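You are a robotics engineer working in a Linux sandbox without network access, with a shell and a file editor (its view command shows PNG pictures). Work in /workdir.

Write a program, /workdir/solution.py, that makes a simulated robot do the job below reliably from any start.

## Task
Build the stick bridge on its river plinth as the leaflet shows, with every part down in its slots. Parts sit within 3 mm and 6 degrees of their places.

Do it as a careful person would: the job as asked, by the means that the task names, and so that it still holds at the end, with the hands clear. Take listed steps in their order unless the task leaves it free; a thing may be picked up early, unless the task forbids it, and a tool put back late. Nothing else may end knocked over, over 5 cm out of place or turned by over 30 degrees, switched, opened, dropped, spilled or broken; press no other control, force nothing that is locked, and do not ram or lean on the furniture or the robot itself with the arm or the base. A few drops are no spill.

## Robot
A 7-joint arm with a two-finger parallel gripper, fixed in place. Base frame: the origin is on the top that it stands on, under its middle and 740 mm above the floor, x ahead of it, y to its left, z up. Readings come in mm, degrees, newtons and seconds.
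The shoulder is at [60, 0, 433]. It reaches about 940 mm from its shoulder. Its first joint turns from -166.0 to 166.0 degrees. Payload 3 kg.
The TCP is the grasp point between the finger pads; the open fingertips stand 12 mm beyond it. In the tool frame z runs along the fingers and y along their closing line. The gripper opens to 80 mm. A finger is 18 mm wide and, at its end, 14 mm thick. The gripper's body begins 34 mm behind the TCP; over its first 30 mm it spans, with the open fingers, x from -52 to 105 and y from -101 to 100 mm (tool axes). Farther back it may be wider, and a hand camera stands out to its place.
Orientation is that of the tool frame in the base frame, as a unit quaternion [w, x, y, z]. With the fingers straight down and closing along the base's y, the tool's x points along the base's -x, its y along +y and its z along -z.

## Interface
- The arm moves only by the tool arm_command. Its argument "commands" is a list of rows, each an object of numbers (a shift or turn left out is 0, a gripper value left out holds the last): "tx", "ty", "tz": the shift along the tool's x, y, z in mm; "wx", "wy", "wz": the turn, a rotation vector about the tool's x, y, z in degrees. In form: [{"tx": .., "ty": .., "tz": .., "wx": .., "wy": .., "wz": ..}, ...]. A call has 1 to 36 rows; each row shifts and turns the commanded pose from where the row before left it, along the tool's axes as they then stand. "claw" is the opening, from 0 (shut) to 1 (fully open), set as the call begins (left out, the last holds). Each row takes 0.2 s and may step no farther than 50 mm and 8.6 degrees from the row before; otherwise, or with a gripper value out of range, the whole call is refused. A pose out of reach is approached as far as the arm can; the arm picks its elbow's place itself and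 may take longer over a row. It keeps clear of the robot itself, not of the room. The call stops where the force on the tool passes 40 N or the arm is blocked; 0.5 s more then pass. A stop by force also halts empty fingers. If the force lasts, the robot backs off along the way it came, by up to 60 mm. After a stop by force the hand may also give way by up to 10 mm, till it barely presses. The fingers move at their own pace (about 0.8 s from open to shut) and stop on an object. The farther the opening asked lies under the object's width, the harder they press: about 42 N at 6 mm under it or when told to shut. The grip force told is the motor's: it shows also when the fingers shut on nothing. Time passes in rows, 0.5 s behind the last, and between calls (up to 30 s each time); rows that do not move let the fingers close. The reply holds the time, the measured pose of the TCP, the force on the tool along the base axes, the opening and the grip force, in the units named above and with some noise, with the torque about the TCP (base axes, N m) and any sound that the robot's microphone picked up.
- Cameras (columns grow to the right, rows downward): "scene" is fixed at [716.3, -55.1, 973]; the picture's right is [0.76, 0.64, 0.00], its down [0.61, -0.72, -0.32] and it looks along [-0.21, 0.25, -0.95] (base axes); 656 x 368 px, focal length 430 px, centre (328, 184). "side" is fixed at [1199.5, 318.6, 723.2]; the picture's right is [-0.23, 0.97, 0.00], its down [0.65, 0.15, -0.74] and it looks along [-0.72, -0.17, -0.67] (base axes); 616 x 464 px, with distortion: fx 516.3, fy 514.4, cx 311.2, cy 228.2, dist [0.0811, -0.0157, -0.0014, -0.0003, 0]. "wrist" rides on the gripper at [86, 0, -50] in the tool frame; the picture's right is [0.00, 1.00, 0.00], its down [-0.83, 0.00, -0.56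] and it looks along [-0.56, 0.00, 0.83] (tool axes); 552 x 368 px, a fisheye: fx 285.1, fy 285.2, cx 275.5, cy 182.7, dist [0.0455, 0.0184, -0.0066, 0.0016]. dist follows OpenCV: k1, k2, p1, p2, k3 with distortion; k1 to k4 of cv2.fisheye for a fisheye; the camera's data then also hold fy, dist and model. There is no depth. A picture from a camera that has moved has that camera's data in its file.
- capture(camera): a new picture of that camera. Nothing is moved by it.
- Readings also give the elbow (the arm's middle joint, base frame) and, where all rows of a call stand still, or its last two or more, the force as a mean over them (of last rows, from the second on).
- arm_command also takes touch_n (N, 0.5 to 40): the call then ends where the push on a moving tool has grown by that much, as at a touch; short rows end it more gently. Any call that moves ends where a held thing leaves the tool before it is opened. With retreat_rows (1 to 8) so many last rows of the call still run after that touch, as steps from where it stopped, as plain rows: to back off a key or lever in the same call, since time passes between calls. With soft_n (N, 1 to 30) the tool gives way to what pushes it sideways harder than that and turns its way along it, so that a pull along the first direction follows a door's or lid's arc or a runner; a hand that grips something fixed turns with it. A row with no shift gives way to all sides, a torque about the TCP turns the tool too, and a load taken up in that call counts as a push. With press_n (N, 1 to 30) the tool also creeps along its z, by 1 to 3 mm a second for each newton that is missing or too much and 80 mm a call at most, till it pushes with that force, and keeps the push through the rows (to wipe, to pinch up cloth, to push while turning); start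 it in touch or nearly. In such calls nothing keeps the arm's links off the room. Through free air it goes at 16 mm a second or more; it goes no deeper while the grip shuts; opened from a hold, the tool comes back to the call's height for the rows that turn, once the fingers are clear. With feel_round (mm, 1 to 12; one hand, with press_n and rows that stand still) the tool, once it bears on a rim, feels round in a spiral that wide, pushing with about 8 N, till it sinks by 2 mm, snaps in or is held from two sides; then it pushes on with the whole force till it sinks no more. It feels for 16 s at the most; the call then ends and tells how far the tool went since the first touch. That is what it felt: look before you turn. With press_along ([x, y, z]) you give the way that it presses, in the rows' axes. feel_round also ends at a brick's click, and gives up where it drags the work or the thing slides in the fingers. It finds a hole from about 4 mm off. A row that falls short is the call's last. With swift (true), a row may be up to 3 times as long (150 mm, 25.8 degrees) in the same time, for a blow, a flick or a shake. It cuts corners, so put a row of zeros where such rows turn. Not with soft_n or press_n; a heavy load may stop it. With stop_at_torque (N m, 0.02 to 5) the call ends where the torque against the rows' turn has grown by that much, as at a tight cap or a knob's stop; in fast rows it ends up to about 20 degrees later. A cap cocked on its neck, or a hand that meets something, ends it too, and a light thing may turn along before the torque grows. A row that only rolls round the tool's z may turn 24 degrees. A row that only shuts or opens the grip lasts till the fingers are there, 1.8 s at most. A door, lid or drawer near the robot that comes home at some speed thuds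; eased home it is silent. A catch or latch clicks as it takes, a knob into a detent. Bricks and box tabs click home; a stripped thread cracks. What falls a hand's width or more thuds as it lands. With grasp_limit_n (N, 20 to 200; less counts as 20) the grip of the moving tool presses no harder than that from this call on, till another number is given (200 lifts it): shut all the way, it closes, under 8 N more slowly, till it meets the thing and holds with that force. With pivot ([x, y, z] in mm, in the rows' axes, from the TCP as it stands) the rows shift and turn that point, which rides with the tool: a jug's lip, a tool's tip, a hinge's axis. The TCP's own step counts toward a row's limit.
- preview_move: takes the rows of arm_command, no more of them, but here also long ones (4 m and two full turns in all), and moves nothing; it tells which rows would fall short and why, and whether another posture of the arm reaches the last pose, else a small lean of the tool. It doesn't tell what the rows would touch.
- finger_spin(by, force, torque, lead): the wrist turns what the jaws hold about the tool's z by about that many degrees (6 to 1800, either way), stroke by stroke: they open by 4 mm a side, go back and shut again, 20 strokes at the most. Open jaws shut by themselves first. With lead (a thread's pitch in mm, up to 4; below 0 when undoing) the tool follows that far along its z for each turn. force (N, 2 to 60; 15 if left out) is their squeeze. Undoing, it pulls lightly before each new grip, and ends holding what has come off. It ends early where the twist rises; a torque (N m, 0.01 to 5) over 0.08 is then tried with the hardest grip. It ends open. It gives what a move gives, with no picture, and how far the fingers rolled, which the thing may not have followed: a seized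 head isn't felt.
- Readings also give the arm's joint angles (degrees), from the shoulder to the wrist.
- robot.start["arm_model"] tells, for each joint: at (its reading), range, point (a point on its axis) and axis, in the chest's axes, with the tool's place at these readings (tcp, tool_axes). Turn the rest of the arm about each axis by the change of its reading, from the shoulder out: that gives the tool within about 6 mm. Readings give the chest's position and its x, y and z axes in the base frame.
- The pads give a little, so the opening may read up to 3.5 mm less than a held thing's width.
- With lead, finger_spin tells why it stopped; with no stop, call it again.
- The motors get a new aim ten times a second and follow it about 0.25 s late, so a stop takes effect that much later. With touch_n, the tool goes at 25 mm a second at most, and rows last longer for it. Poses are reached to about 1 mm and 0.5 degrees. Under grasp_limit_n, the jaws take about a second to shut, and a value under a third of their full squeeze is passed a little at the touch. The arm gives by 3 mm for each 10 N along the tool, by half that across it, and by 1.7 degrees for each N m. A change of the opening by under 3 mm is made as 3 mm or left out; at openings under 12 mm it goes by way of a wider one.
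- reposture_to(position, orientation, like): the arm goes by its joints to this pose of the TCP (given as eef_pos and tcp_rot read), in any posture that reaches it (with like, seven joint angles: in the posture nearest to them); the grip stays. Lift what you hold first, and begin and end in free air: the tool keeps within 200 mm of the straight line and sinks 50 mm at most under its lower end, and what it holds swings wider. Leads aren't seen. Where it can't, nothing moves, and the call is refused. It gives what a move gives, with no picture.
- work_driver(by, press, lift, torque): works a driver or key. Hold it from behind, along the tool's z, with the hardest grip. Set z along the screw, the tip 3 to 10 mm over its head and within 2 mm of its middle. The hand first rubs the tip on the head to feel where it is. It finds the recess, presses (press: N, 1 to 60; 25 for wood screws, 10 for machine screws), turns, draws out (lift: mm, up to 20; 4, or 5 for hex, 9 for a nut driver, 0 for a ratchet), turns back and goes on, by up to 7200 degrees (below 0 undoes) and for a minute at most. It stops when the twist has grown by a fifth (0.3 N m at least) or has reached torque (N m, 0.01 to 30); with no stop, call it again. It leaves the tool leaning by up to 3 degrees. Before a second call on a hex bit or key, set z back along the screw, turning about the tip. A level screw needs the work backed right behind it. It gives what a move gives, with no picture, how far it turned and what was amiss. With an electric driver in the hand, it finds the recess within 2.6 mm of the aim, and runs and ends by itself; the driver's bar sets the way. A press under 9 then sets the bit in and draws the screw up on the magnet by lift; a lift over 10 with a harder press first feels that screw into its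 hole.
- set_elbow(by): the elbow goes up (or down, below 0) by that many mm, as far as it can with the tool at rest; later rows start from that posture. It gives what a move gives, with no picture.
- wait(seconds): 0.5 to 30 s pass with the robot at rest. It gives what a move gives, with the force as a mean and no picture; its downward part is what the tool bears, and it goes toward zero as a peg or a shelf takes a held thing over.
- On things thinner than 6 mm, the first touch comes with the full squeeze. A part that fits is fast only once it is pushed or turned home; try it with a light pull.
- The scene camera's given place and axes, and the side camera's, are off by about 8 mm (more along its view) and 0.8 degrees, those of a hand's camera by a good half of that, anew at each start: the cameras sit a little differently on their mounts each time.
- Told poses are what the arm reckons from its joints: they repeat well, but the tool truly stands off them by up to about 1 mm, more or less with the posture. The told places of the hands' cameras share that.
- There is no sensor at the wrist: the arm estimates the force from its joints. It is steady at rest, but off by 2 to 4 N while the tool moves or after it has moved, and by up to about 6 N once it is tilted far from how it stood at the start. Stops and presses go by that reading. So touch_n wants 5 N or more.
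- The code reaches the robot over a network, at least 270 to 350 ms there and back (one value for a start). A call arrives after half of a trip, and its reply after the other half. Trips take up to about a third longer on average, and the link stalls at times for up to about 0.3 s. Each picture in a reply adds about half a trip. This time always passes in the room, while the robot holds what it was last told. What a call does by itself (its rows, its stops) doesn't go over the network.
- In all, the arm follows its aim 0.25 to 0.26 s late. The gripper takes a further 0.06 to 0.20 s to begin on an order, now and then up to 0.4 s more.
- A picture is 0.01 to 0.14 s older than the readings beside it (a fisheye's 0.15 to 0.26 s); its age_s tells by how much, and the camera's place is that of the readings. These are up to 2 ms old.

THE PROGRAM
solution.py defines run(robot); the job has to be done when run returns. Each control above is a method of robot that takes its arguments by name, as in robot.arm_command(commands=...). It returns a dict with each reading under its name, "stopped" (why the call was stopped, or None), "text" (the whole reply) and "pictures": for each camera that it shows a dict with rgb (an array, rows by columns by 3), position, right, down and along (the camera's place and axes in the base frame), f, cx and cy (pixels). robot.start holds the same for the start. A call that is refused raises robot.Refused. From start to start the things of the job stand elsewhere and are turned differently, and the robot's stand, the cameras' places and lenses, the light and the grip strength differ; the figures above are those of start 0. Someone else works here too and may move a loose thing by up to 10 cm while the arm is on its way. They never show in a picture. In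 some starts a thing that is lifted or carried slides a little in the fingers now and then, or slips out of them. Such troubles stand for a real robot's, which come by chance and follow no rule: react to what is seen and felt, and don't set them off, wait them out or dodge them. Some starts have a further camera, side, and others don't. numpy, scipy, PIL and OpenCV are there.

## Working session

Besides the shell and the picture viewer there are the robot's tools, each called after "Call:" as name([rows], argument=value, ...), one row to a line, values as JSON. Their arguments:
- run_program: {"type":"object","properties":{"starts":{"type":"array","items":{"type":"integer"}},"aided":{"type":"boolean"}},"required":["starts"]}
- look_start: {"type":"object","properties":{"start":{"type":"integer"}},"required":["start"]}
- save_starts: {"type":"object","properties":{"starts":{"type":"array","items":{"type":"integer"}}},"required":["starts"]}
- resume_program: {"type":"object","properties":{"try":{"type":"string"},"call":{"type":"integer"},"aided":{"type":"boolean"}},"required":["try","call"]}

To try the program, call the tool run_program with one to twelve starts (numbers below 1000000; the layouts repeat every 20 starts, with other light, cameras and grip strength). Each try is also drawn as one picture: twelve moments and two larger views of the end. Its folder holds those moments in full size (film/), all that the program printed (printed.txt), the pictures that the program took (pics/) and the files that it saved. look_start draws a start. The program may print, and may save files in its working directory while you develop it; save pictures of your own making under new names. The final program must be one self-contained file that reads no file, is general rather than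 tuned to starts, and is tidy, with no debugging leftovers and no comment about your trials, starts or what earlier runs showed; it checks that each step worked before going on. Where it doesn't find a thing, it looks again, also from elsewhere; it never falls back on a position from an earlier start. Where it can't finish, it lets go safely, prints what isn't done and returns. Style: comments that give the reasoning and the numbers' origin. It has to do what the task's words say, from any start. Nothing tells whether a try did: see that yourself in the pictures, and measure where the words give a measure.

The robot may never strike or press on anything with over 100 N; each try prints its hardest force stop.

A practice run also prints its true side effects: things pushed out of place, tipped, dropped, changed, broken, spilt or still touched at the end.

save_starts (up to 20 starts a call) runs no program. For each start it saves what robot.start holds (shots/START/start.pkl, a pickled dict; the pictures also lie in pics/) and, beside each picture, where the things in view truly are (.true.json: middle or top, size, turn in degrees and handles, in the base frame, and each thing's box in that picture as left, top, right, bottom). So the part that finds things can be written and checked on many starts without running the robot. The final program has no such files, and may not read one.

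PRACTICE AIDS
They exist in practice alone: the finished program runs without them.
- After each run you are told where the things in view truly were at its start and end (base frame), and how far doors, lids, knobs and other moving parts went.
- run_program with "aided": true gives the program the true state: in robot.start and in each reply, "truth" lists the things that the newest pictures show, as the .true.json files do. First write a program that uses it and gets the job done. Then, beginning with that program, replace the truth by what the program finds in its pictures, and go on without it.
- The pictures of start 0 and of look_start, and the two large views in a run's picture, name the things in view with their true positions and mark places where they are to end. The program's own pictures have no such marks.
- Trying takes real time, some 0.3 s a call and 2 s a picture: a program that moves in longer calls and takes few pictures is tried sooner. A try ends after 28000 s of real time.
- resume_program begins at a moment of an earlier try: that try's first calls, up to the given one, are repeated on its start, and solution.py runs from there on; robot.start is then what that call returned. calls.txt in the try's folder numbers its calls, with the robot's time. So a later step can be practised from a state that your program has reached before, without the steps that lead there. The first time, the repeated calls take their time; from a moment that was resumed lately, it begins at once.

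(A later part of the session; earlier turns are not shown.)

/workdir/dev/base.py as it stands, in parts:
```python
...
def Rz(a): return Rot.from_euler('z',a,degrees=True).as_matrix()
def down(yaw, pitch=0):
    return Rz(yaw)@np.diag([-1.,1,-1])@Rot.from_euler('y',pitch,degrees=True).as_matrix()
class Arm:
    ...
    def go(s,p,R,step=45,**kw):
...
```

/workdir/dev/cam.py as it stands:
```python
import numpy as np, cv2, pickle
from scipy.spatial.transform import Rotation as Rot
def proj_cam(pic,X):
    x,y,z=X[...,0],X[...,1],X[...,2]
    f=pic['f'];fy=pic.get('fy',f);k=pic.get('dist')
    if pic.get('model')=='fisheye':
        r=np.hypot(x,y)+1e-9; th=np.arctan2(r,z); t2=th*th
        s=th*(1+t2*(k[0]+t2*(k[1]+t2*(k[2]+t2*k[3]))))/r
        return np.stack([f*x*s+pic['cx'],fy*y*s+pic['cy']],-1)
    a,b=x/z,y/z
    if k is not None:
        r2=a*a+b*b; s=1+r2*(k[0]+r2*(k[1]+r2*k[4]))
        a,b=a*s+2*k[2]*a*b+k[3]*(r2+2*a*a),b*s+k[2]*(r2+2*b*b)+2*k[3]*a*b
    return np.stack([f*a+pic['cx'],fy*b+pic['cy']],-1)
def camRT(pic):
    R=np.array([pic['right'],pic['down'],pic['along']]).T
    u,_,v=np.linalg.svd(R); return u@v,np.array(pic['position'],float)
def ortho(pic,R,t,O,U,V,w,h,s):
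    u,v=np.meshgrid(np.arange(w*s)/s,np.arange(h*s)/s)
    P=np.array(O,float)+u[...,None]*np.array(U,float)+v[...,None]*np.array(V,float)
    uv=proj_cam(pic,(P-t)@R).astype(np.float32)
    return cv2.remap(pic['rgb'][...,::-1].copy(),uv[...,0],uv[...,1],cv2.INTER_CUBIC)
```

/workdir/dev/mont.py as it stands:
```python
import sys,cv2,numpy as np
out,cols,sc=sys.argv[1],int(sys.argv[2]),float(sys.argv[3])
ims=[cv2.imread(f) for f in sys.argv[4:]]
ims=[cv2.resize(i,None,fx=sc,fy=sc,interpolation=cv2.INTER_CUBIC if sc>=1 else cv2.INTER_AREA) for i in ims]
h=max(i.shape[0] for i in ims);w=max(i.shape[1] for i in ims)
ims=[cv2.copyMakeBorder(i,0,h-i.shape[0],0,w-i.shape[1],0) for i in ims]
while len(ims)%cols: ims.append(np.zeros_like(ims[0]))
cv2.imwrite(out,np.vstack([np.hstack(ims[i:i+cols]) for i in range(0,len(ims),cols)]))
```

View /workdir/pics/a.png

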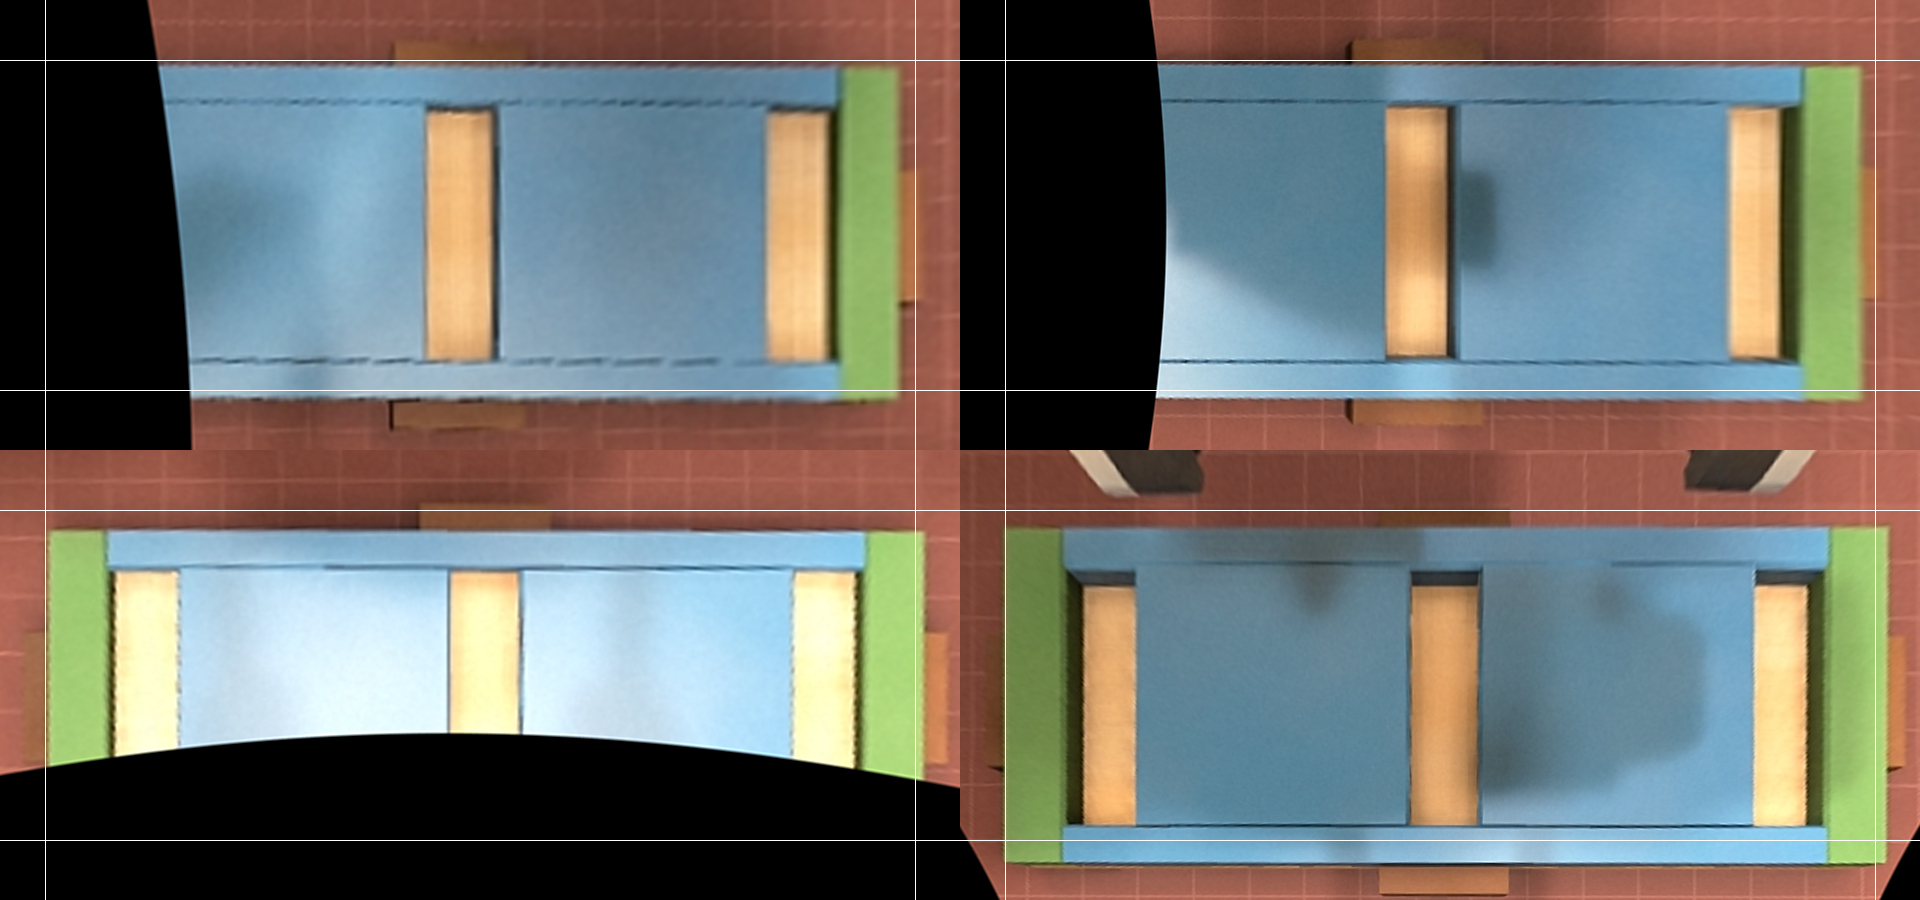

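```bash
cd /workdir; python3 dev/mont.py pics/m1.png 3 1.05 shots/{3,7,8,10,13,15,6,9,19}/pics/000_side.png
```

```text
(no output)
```

View /workdir/pics/m1.png

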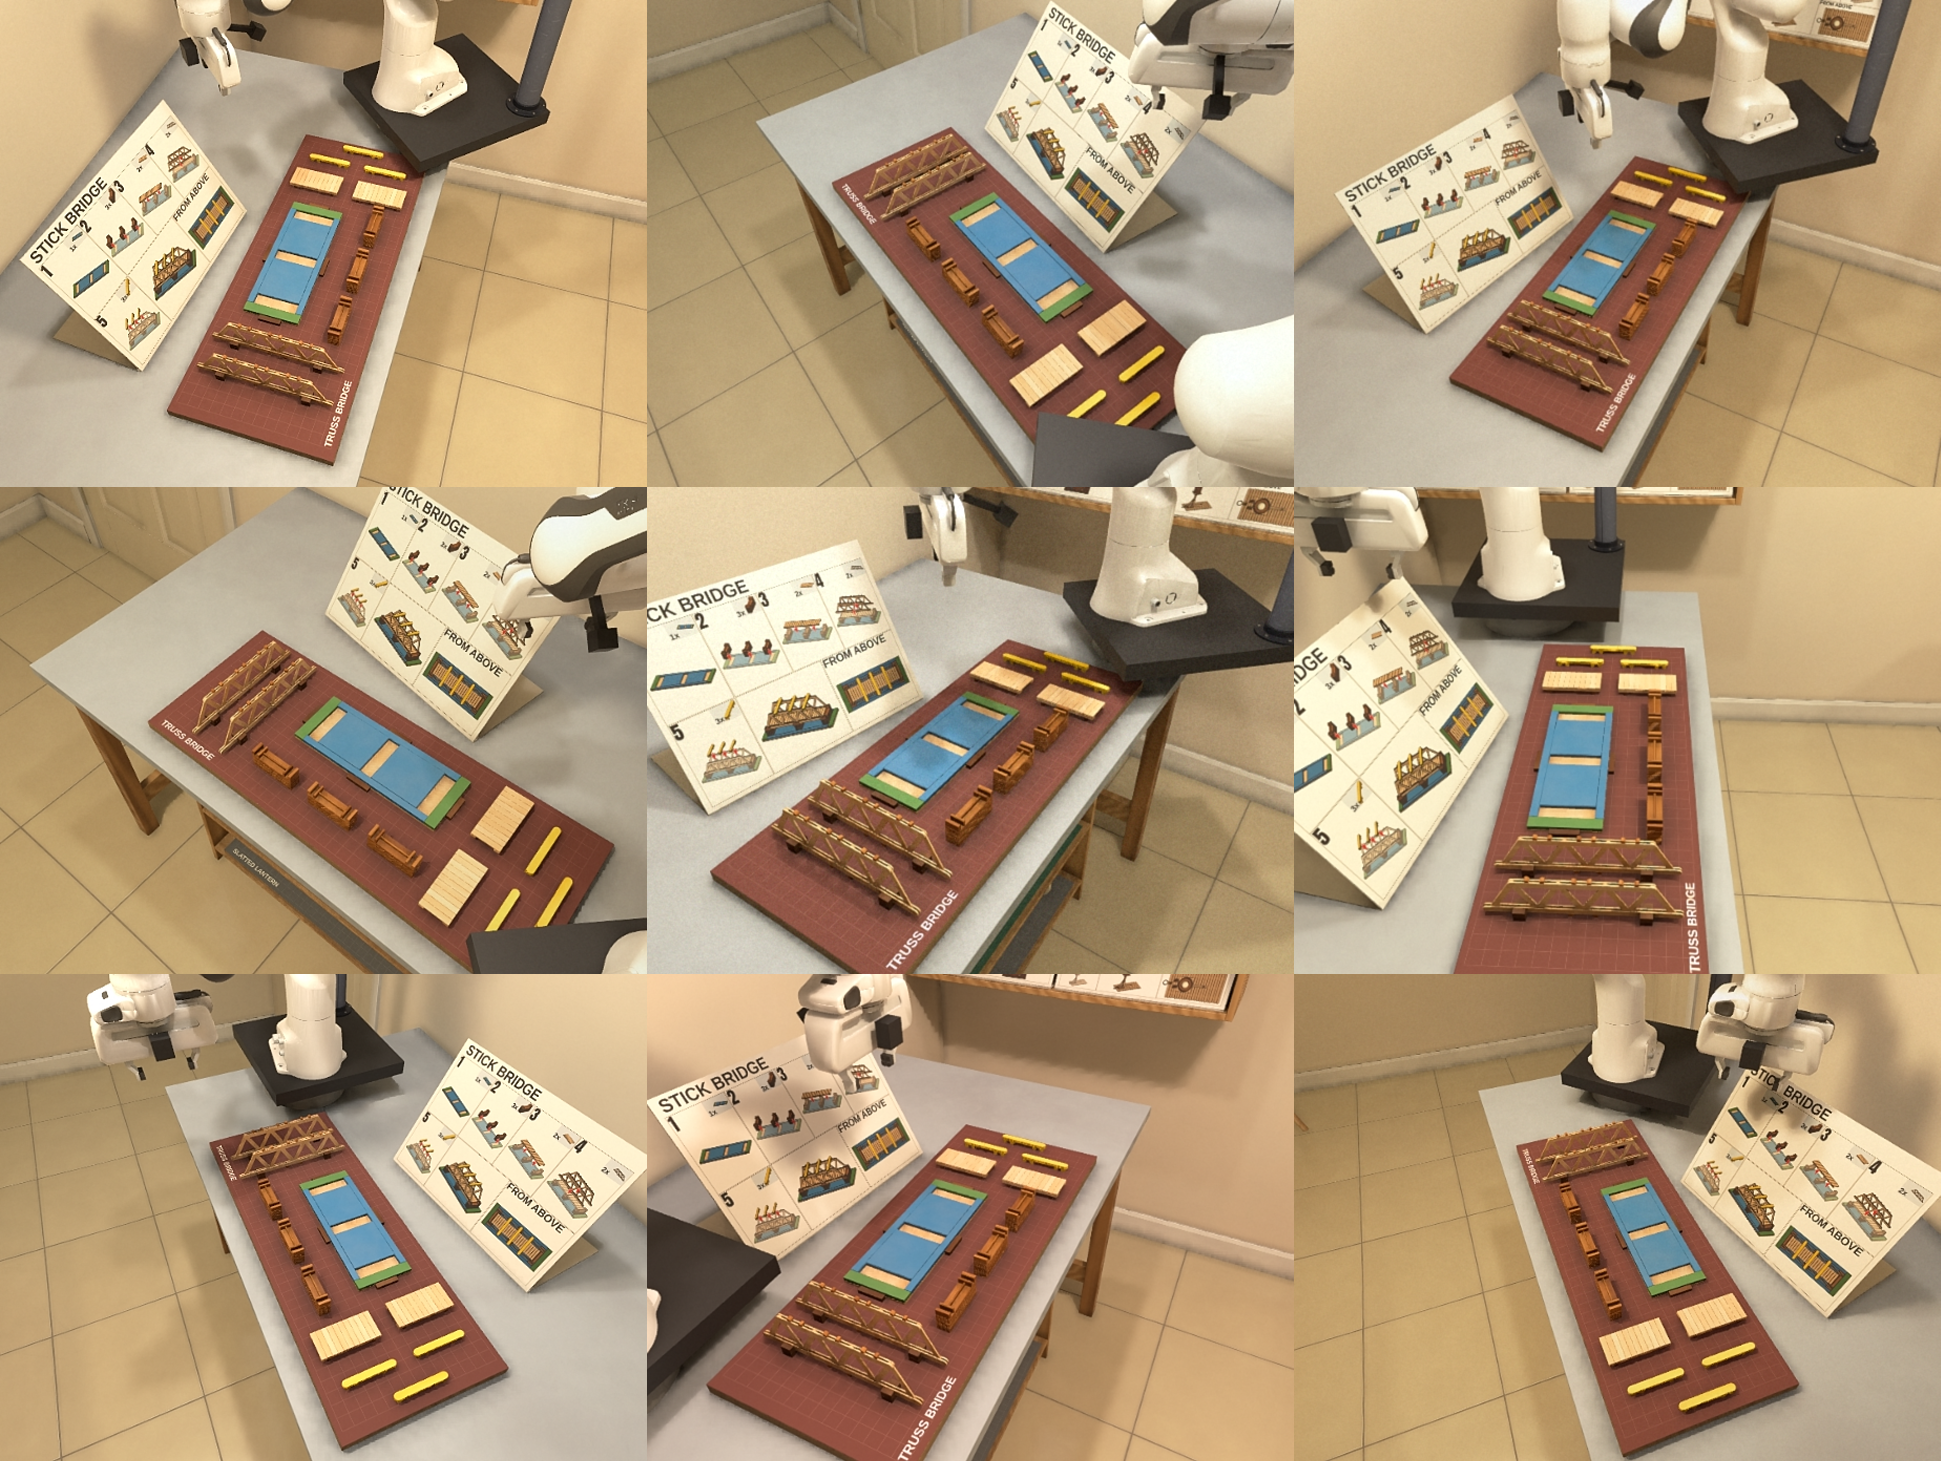

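```bash
cd /workdir; python3 - <<'E'
import sys; sys.path.insert(0,'dev')
from cam import *
ims=[]
for s in (3,7,10,13,15,6,19,9):
    r=pickle.load(open(f'shots/{s}/start.pkl','rb'))
    for c in ('scene','side'):
        pic=r['pictures'][c];R,t=camRT(pic)
        im=ortho(pic,R,t,[-200,240,100],[1,0,0],[0,-1,0],480,480,1)
        im=np.clip((im/255.)**0.6*255,0,255).astype(np.uint8)
        for x in range(-200,280,50): cv2.line(im,(x+200,0),(x+200,480),(0,255,0) if x==0 else (0,120,0),1)
        for y in range(-200,240,50): cv2.line(im,(0,240-y),(480,240-y),(0,255,0) if y==0 else (0,120,0),1)
        ims.append(im)
cv2.imwrite('pics/a.png',np.vstack([np.hstack(ims[i:i+4]) for i in range(0,16,4)]))
E
```

```text
(no output)
```

View /workdir/pics/a.png

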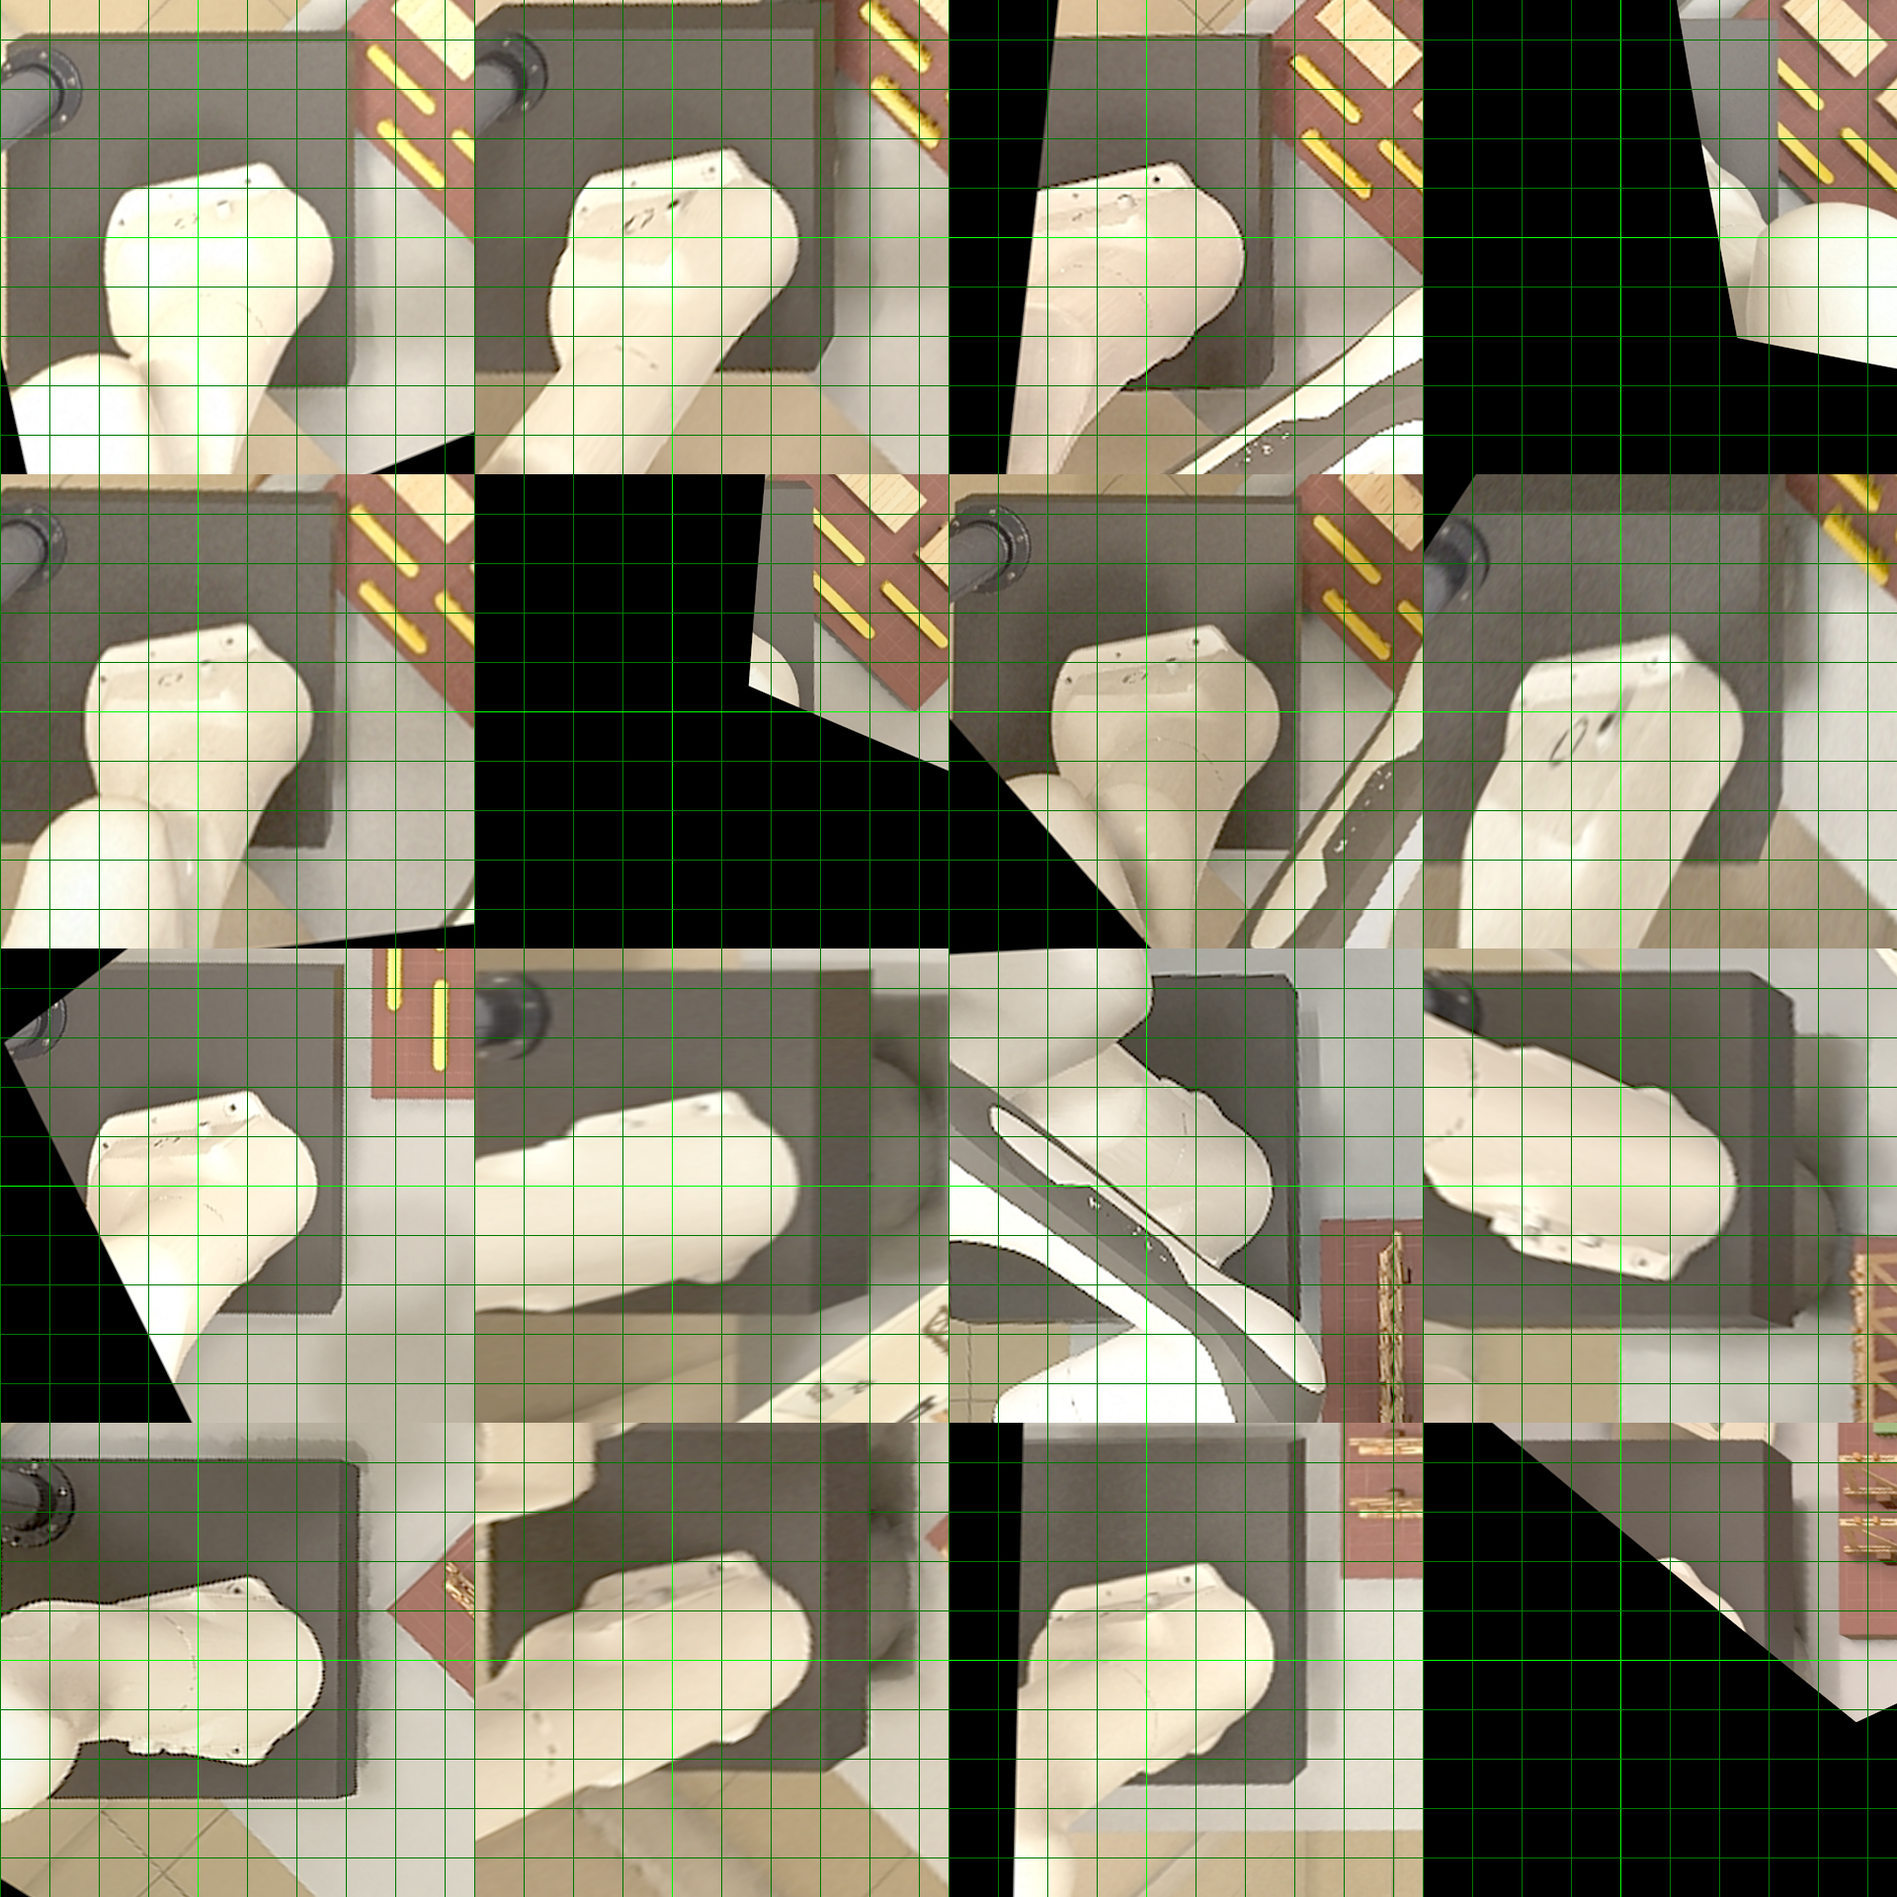

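```bash
cd /workdir; cat > dev/ex2.py <<'E'
def run(robot):
    a=Arm(robot)
    B=np.array([520,-156,0.]); yaw=0
    W=lambda x,y,z: B+Rz(yaw)@np.array([x,y,z],float)
    shots=[]
    def snap(n):
        w=robot.wait(seconds=0.5)
        r=robot.capture(camera='wrist'); shots.append((n,r,w))
    def both(n):
        w=robot.wait(seconds=0.5)
        for c in ('scene','side'):
            r=robot.capture(camera=c); shots.append((n+c,r,w))
    a.go(W(0,-20,300),down(0))
    for y in (-90,0,90,170):
        a.go(W(0,45,150),down(y)); snap('plinth')
    a.go(W(114,45,70),down(170)); snap('pocket')
    a.go(W(114,45,70),down(90)); snap('pocket')
    a.go(W(0,45,70),down(90)); snap('pocket')
    both('hand90')
    a.go(W(0,45,70),down(0)); snap('pocket')
    both('hand0')
    a.go(W(-114,45,70),down(0),claw=0.3) if False else None
    a.go(W(0,20,100),down(-90))
    a.go(W(0,-60,85),down(-90)); snap('pier')
    print('pitch',down(0,25)[:,2])
    a.go(W(0,-70,85),down(-90,-25)); snap('pier')
    a.go(W(0,-115,85),down(-90,0)); snap('pier')
    a.go(W(40,-85,85),down(0,0)); snap('pier')
    a.go(W(218,-40,80),down(90,0)); snap('deck')
    a.go(W(218,-90,60),down(90,0)); snap('deck')
    a.go(W(218,-90,75),down(90,-25)); snap('deck')
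    a.go(W(292,65,70),down(90,0)); snap('tie')
    a.go(W(292,45,60),down(90,0)); snap('tie')
    a.go(W(292,45,80),down(0,-25)); snap('tie')
    a.go(W(280,65,65),down(0,-28)); snap('tie')
    a.go(W(292,65,50),down(0,0)); snap('tie')
    a.go(W(0,0,160),down(0))
    a.go(W(-150,5,140),down(150)); 
    a.go(W(-215,5,120),down(165)); snap('truss')
    a.go(W(-190,5,125),down(165,-20)); snap('truss')
    a.go(W(-190,-60,125),down(165,-20)); snap('truss')
    a.go(W(-190,70,125),down(165,-20)); snap('truss')
    a.go(W(-215,-20,125),down(90)); snap('truss')
    a.go(W(-215,-70,125),down(90)); snap('truss')
    a.go(W(-190,-70,125),down(110)); snap('truss')
    a.go(W(0,0,120),down(90))
    p=W(0,0,120)
    for d in ([0.5,0,0],[1,0,0],[1.5,0,0],[2,0,0],[1.5,0,0],[1,0,0],[1,0.5,0],[1,1,0],[1,0.5,0],[1,0,0],[1,0,-5],[1,0,-10],[1,0,-20],[1,0,-30]):
        a.go(p+d,down(90)); w=robot.wait(seconds=0.5); print('   ',(np.array(w['eef_pos'])-p-d).round(1),w['ft_force'])
    for c in (0.6,0.3,0.15,0):
        robot.arm_command(commands=[{}]*5,claw=c); snap('claw')
    print(robot.preview_move(commands=[dict(ty=600)])['text'])
    print(robot.preview_move(commands=[dict(ty=-50)]))
    pickle.dump(shots,open('shots.pkl','wb'))
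E
python3 -c "
exec(open('dev/base.py').read()); print(down(0,25)[:,2], down(0,25)[:,0])"
cat dev/base.py dev/ex2.py > solution.py
```

```text
[-0.42261826  0.         -0.90630779] [-0.90630779  0.          0.42261826]
```

Call:
run_program(starts=[18])

```text
start 18: the program ran to its end; ended at 171 s after 134 calls; force stops 0; side effects: none; picture: runs/004_start18/film.png
truly, at the start (base frame, mm): bridge pier middle [400.0, -241.0, 39.0], turned 90.0 degrees; bridge pier middle [520.0, -241.0, 39.0], turned 90.0 degrees; bridge pier middle [640.0, -241.0, 39.0], turned 90.0 degrees; road deck middle [738.0, -228.0, 31.0], turned 90.0 degrees; road deck middle [738.0, -84.0, 31.0], turned 90.0 degrees; side truss middle [305.0, -151.0, 57.0], turned 90.0 degrees; side truss middle [240.0, -151.0, 57.0], turned 90.0 degrees; cross tie middle [812.0, -221.0, 26.0], turned 0.0 degrees; cross tie middle [812.0, -91.0, 26.0], turned 0.0 degrees; cross tie middle [862.0, -156.0, 26.0], turned 0.0 degrees; stick bridge leaflet middle [506.0, 165.0, 133.0], turned 15.0 degrees; river plinth middle [520.0, -111.0, 25.0], turned 0.0 degrees; red craft board middle [520.0, -156.0, 18.0], turned 0.0 degrees
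truly, at the end (base frame, mm): bridge pier middle [400.0, -241.0, 39.0], turned 90.0 degrees; bridge pier middle [520.0, -241.0, 39.0], turned 90.0 degrees; bridge pier middle [640.0, -241.0, 39.0], turned 90.0 degrees; road deck middle [738.0, -228.0, 31.0], turned 90.0 degrees; road deck middle [738.0, -84.0, 31.0], turned 90.0 degrees; side truss middle [305.0, -151.0, 57.0], turned 90.0 degrees; side truss middle [240.0, -151.0, 57.0], turned 90.0 degrees; cross tie middle [812.0, -221.0, 26.0], turned 0.0 degrees; cross tie middle [812.0, -91.0, 26.0], turned 0.0 degrees; cross tie middle [862.0, -156.0, 26.0], turned 0.0 degrees; river plinth middle [520.0, -111.0, 25.0], turned 0.0 degrees; red craft board middle [520.0, -156.0, 18.0], turned 0.0 degrees; stick bridge leaflet middle [506.0, 165.0, 133.0], turned 15.0 degrees
[-51.0, 16.8, 4.4, 160.3, -28.3, 3.3, -128.6] []
go [ 520. -156.  120.] err [1.3 1.1 0.4] [ 0.08  0.08 -0.16] None 122.8 [-30.5, 27.8, 9.3, 137.0, -15.4, 16.2, -97.1] []
go [ 520.5 -156.   120. ] err [0.  0.8 0.2] [ 0.16 -0.16  0.  ] None 123.8 [-30.7, 27.8, 9.4, 137.2, -15.5, 15.8, -97.4] []
    [0.  0.8 0.2] [-1.6, -0.4, 1.3]
go [ 521. -156.  120.] err [0.6 0.8 0.2] [ 0.16 -0.16  0.  ] None 126.1 [-30.7, 27.9, 9.4, 137.0, -15.5, 15.9, -97.4] []
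    [0.6 0.6 0.3] [-2.0, -1.4, 0.8]
go [ 521.5 -156.   120. ] err [0.1 0.6 0.3] [ 0.16 -0.16  0.  ] None 128.4 [-30.7, 27.9, 9.4, 137.1, -15.5, 15.9, -97.4] []
    [0.1 0.6 0.3] [-2.1, -1.3, 0.6]
go [ 522. -156.  120.] err [0.4 1.4 0.4] [ 0.16 -0.16  0.  ] None 130.6 [-30.6, 27.9, 9.4, 137.0, -15.5, 16.0, -97.3] []
    [0.3 1.3 0.4] [-2.5, -1.3, 1.1]
go [ 521.5 -156.   120. ] err [0.8 1.3 0.4] [ 0.16 -0.16  0.  ] None 132.9 [-30.6, 27.9, 9.4, 137.0, -15.5, 16.0, -97.3] []
    [0.8 1.3 0.4] [-2.4, -1.3, 1.1]
go [ 521. -156.  120.] err [0.5 0.5 0.5] [ 0.16 -0.16  0.  ] None 135.2 [-30.7, 27.9, 9.4, 137.1, -15.5, 15.9, -97.4] []
    [0.5 0.6 0.4] [-1.5, -1.3, 0.9]
go [ 521.  -155.5  120. ] err [0.5 0.1 0.4] [ 0.16 -0.16  0.  ] None 137.6 [-30.7, 27.9, 9.4, 137.0, -15.5, 15.9, -97.4] []
    [0.5 0.1 0.4] [-1.6, -1.0, 0.9]
go [ 521. -155.  120.] err [0.7 1.1 0.3] [ 0.08 -0.08  0.  ] None 139.8 [-30.5, 27.8, 9.4, 137.1, -15.5, 15.9, -97.2] []
    [0.7 1.  0.2] [-0.9, -1.4, 1.7]
go [ 521.  -155.5  120. ] err [0.7 1.5 0.2] [ 0.16 -0.16  0.  ] None 142.1 [-30.5, 27.8, 9.4, 137.1, -15.5, 15.9, -97.2] []
    [0.7 1.5 0.2] [-1.0, -1.3, 1.6]
go [ 521. -156.  120.] err [0.8 0.5 0.1] [ 0.16 -0.16  0.  ] None 144.4 [-30.7, 27.9, 9.5, 137.0, -15.5, 15.9, -97.4] []
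    [0.8 0.6 0.1] [-1.5, -1.6, 1.4]
go [ 521. -156.  115.] err [0.7 0.9 0.6] [ 0.16 -0.16  0.  ] None 146.7 [-30.4, 28.6, 9.1, 136.8, -15.8, 15.4, -97.1] []
    [0.7 0.8 0.5] [-1.0, -1.1, 2.7]
go [ 521. -156.  110.] err [ 0.6  0.5 -0.1] [ 0.16 -0.16  0.  ] None 149.0 [-30.0, 29.5, 8.7, 136.5, -16.1, 14.8, -96.9] []
    [0.6 0.5 0. ] [-0.8, 0.3, 3.2]
go [ 521. -156.  100.] err [0.2 0.4 0.8] [ 0.16 -0.16  0.  ] None 151.3 [-29.5, 31.1, 7.9, 136.0, -16.6, 13.7, -96.5] []
    [0.2 0.5 0.9] [0.9, 0.8, 1.8]
go [ 521. -156.   90.] err [0.6 0.3 0.3] [ 0.16 -0.16  0.  ] None 153.6 [-28.9, 32.8, 7.2, 135.2, -17.1, 12.7, -96.1] []
    [0.3 0.4 0.4] [-0.6, 0.1, 3.0]
every row is in reach
{'stopped': None, 'text': 'every row is in reach', 'every row is in reach': '', 'pictures': {}}
```

```bash
cd /workdir; head -32 runs/004_start18/printed.txt; python3 - <<'E'
import sys; sys.path.insert(0,'dev')
from cam import *
S=pickle.load(open('runs/004_start18/shots.pkl','rb'))
ims=[]
for i,(n,r,w) in enumerate(S):
    if 'wrist' not in r['pictures']: 
        cv2.imwrite(f'pics/{n}.png',list(r['pictures'].values())[0]['rgb'][...,::-1]); continue
    pic=r['pictures']['wrist'];R,t=camRT(pic)
    q,x,y,z=w['tcp_rot'];Rt=Rot.from_quat([x,y,z,q]).as_matrix()
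    print(i,n,(Rt.T@(t-w['eef_pos'])).round(2),np.degrees(Rot.from_matrix(Rt.T@R).as_rotvec()).round(2),pic['age_s'],w['grip_width'])
    im=pic['rgb'][...,::-1].copy(); cv2.putText(im,str(i),(5,20),0,0.7,(255,255,255),2); ims.append(im)
ims=ims[4:]
while len(ims)%4: ims.append(ims[0]*0)
cv2.imwrite('pics/m1.png',np.vstack([np.hstack(ims[i:i+4]) for i in range(0,16,4)]))
cv2.imwrite('pics/m2.png',np.vstack([np.hstack(ims[i:i+4]) for i in range(16,len(ims),4)]))
E
```

```text
go [ 520. -176.  300.] err [0.8 1.1 0.4] [ 0.    0.   -0.11] None 2.2 [-10.2, 1.9, -10.6, 137.6, 0.6, 40.4, -21.1] []
go [ 520. -111.  150.] err [0.4 1.5 0.1] [-0.08  0.08 -0.32] None 5.4 [2.6, 21.8, -13.4, 140.9, 15.4, 18.5, 65.8] []
go [ 520. -111.  150.] err [-0.2  0.6  0.2] [-0.11  0.    0.  ] None 11.1 [-17.4, 21.1, 3.3, 141.4, -4.3, 17.5, -10.3] []
go [ 520. -111.  150.] err [0.4 0.9 0.1] [-0.08  0.08  0.08] None 16.1 [-37.1, 22.9, 19.9, 140.4, -23.8, 19.5, -86.2] []
go [ 520. -111.  150.] err [0.5 0.6 0.1] [-0.1   0.12  0.13] None 20.8 [-53.7, 26.9, 34.3, 138.8, -39.8, 23.6, -155.1] []
go [ 634. -111.   70.] err [ 0.3  0.6 -0.2] [-0.08  0.35 -0.21] None 24.2 [-39.9, 49.5, 26.6, 111.4, -43.5, 29.8, -152.2] []
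go [ 634. -111.   70.] err [0.3 0.1 0.1] [ 0.16 -0.   -0.08] None 28.9 [-26.2, 45.3, 13.3, 113.5, -23.4, 23.8, -84.9] []
go [ 520. -111.   70.] err [-0.1 -0.2  0.1] [ 0.16 -0.32  0.16] None 32.0 [-27.4, 35.8, 8.6, 135.6, -28.7, 10.0, -82.1] []
go [ 520. -111.   70.] err [0.4 0.5 0.3] [ 0.34 -0.11 -0.23] None 39.2 [-11.1, 34.8, -1.2, 136.8, 6.8, 8.4, -18.7] []
go [ 520. -136.  100.] err [0.3 0.2 0.3] [ 0.08 -0.08 -0.  ] None 46.5 [6.9, 32.4, -17.4, 135.6, 35.9, 16.0, 47.3] []
go [ 520. -216.   85.] err [ 0.4 -0.1 -0.5] [0.16 0.   0.16] None 47.7 [-3.1, 37.3, -17.0, 129.1, 35.5, 18.1, 38.8] []
pitch [-0.42261826  0.         -0.90630779]
go [ 520. -226.   85.] err [ 0.1 -0.3  0.2] [ 0.25 -0.22  0.13] None 51.1 [25.0, 49.2, -36.8, 132.8, 31.0, 4.3, 58.2] []
go [ 520. -271.   85.] err [0.9 0.1 0.6] [-0.08  0.24  0.32] None 54.5 [-9.0, 39.3, -17.5, 124.4, 31.8, 20.7, 36.9] []
go [ 560. -241.   85.] err [0.  0.  0.2] [0.11 0.11 0.11] None 59.5 [-23.3, 38.9, -2.0, 121.8, 4.0, 19.5, -28.7] []
go [ 738. -196.   80.] err [ 0.3  0.8 -0.1] [0.24 0.08 0.32] None 64.4 [-28.5, 59.2, 15.1, 82.4, -19.7, 41.1, -95.8] []
go [ 738. -246.   60.] err [0.3 0.3 0. ] [ 0.41 -0.08  0.  ] None 67.5 [-31.3, 64.5, 14.7, 75.3, -19.2, 42.7, -100.4] []
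go [ 738. -246.   75.] err [0.3 0.2 0.7] [0.08 0.08 0.02] None 71.1 [-41.9, 72.9, 28.0, 61.5, -5.9, 61.3, -116.3] []
go [812. -91.  70.] err [-0.1  1.5  0.5] [0.16 0.32 0.  ] None 74.6 [-16.2, 71.0, 15.1, 60.3, -18.3, 51.0, -89.4] []
go [ 812. -111.   60.] err [-0.4  0.8  0.3] [-0.08 -0.08  0.  ] None 77.5 [-17.2, 72.9, 14.6, 58.4, -18.4, 50.7, -90.9] []
go [ 812. -111.   80.] err [-0.1  0.6  0.5] [ 0.11 -0.29  0.02] None 82.4 [-10.7, 61.6, 3.4, 85.8, 8.8, 7.8, -18.2] []
go [800. -91.  65.] err [-0.3  0.7  0.6] [-0.06 -0.13  0.22] None 85.3 [-10.1, 62.2, 4.7, 89.8, 9.2, 0.4, -18.4] []
go [812. -91.  50.] err [0.1 0.9 0.8] [0.11 0.   0.11] None 88.8 [-4.1, 72.8, -4.5, 58.5, 5.9, 49.0, -9.4] []
go [ 520. -156.  160.] err [-0.3  1.2  1.1] [ 0.11 -0.11  0.  ] None 93.1 [-11.9, 20.6, -5.8, 139.4, 6.3, 20.2, -23.3] []
go [ 370. -151.  140.] err [0.3 0.5 0.2] [-0.22  0.06 -0.13] None 97.8 [-48.9, 13.4, 14.3, 161.9, -34.9, 6.1, -150.2] []
go [ 305. -151.  120.] err [0.6 0.3 0.8] [-0.11  0.01  0.07] None 99.1 [-34.0, 16.4, -12.3, 165.7, -61.7, -3.9, -149.3] []
go [ 330. -151.  125.] err [0.3 0.7 0.1] [-0.18  0.01  0.09] None 102.5 [-57.0, 16.6, 24.5, 156.2, -26.0, 30.6, -172.4] []
go [ 330. -216.  125.] err [0.2 0.5 0.3] [0.17 0.08 0.03] None 105.5 [-62.9, 19.4, 22.4, 150.1, -29.0, 34.0, -178.2] []
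go [330. -86. 125.] err [0.4 0.8 1.1] [-0.18  0.01  0.09] None 108.7 [-54.7, 15.3, 31.1, 160.6, -23.4, 28.2, -165.3] []
go [ 305. -176.  125.] err [0.7 1.1 0.8] [-0.   -0.16  0.  ] None 113.2 [-36.4, 13.8, -4.3, 169.4, -18.9, -3.4, -111.7] []
go [ 305. -226.  125.] err [0.4 0.5 0. ] [ 0.08  0.08 -0.16] None 116.1 [-48.8, 15.5, 0.7, 164.0, -21.0, 0.7, -116.9] []
go [ 330. -226.  125.] err [0.7 0.5 0.4] [-0.22  0.29 -0.05] None 119.2 [-51.0, 16.8, 4.4, 160.3, -28.3, 3.3, -128.6] []
0 plinth [ 85.73   0.23 -49.52] [-26.71 -26.86  87.06] 0.185 80.0
1 plinth [ 86.   -0.3 -49.1] [-26.77 -26.82  87.15] 0.196 80.0
2 plinth [ 86.87  -0.49 -49.48] [-26.87 -26.67  87.25] 0.199 80.0
3 plinth [ 86.72   0.32 -49.46] [-26.79 -26.83  87.04] 0.17 80.0
4 pocket [ 86.64   0.43 -49.46] [-26.79 -26.81  87.07] 0.171 80.0
5 pocket [ 86.96  -0.15 -49.25] [-26.85 -26.8   87.22] 0.179 80.0
6 pocket [ 86.66  -0.25 -49.35] [-26.84 -26.8   87.21] 0.171 80.0
9 pocket [ 85.9   -0.43 -49.48] [-26.66 -26.85  87.13] 0.19 80.0
12 pier [ 85.7    0.14 -49.5 ] [-26.76 -26.78  87.22] 0.171 80.0
13 pier [ 86.23   0.42 -49.15] [-26.71 -26.8   86.99] 0.202 80.0
14 pier [ 85.56   0.2  -49.34] [-26.7  -26.89  87.03] 0.179 80.0
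15 pier [ 86.    -0.6  -49.13] [-26.81 -26.79  87.07] 0.173 80.0
16 deck [ 86.96  -0.1  -49.25] [-26.85 -26.84  87.1 ] 0.192 80.0
17 deck [ 86.66   0.1  -49.25] [-26.83 -26.84  87.11] 0.202 80.0
18 deck [ 8.720e+01  8.000e-02 -4.964e+01] [-26.79 -26.87  87.21] 0.185 80.0
19 tie [ 86.81  -0.37 -49.23] [-26.89 -26.82  87.12] 0.192 80.0
20 tie [ 86.71  -0.47 -49.23] [-26.9  -26.83  87.11] 0.202 80.0
21 tie [ 86.63  -0.92 -49.13] [-26.79 -26.81  87.1 ] 0.192 80.0
22 tie [ 86.65  -0.52 -49.38] [-26.68 -26.78  87.1 ] 0.172 80.0
23 tie [ 85.8   -0.63 -49.2 ] [-26.77 -26.8   87.17] 0.179 80.0
24 truss [ 86.33   0.68 -49.35] [-26.8  -26.83  87.08] 0.197 80.0
25 truss [ 86.9    0.61 -49.44] [-26.87 -26.88  87.13] 0.172 80.0
26 truss [ 87.06   0.43 -49.45] [-26.77 -26.82  87.12] 0.184 80.0
27 truss [ 86.67   0.31 -49.52] [-26.78 -26.8   87.1 ] 0.199 80.0
28 truss [ 86.94  -0.25 -49.05] [-26.87 -26.86  87.02] 0.175 80.0
29 truss [ 86.77  -0.18 -49.28] [-26.83 -26.81  87.13] 0.191 80.0
30 truss [ 86.95  -0.16 -49.4 ] [-26.88 -26.78  87.08] 0.183 80.0
31 claw [ 86.56  -0.54 -49.34] [-26.84 -26.73  87.12] 0.176 48.0
32 claw [ 86.56  -0.64 -49.34] [-26.84 -26.73  87.12] 0.196 24.0
33 claw [ 86.56  -0.64 -49.34] [-26.84 -26.73  87.12] 0.175 12.0
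34 claw [ 86.56  -0.64 -49.34] [-26.84 -26.73  87.12] 0.197 0.0
```

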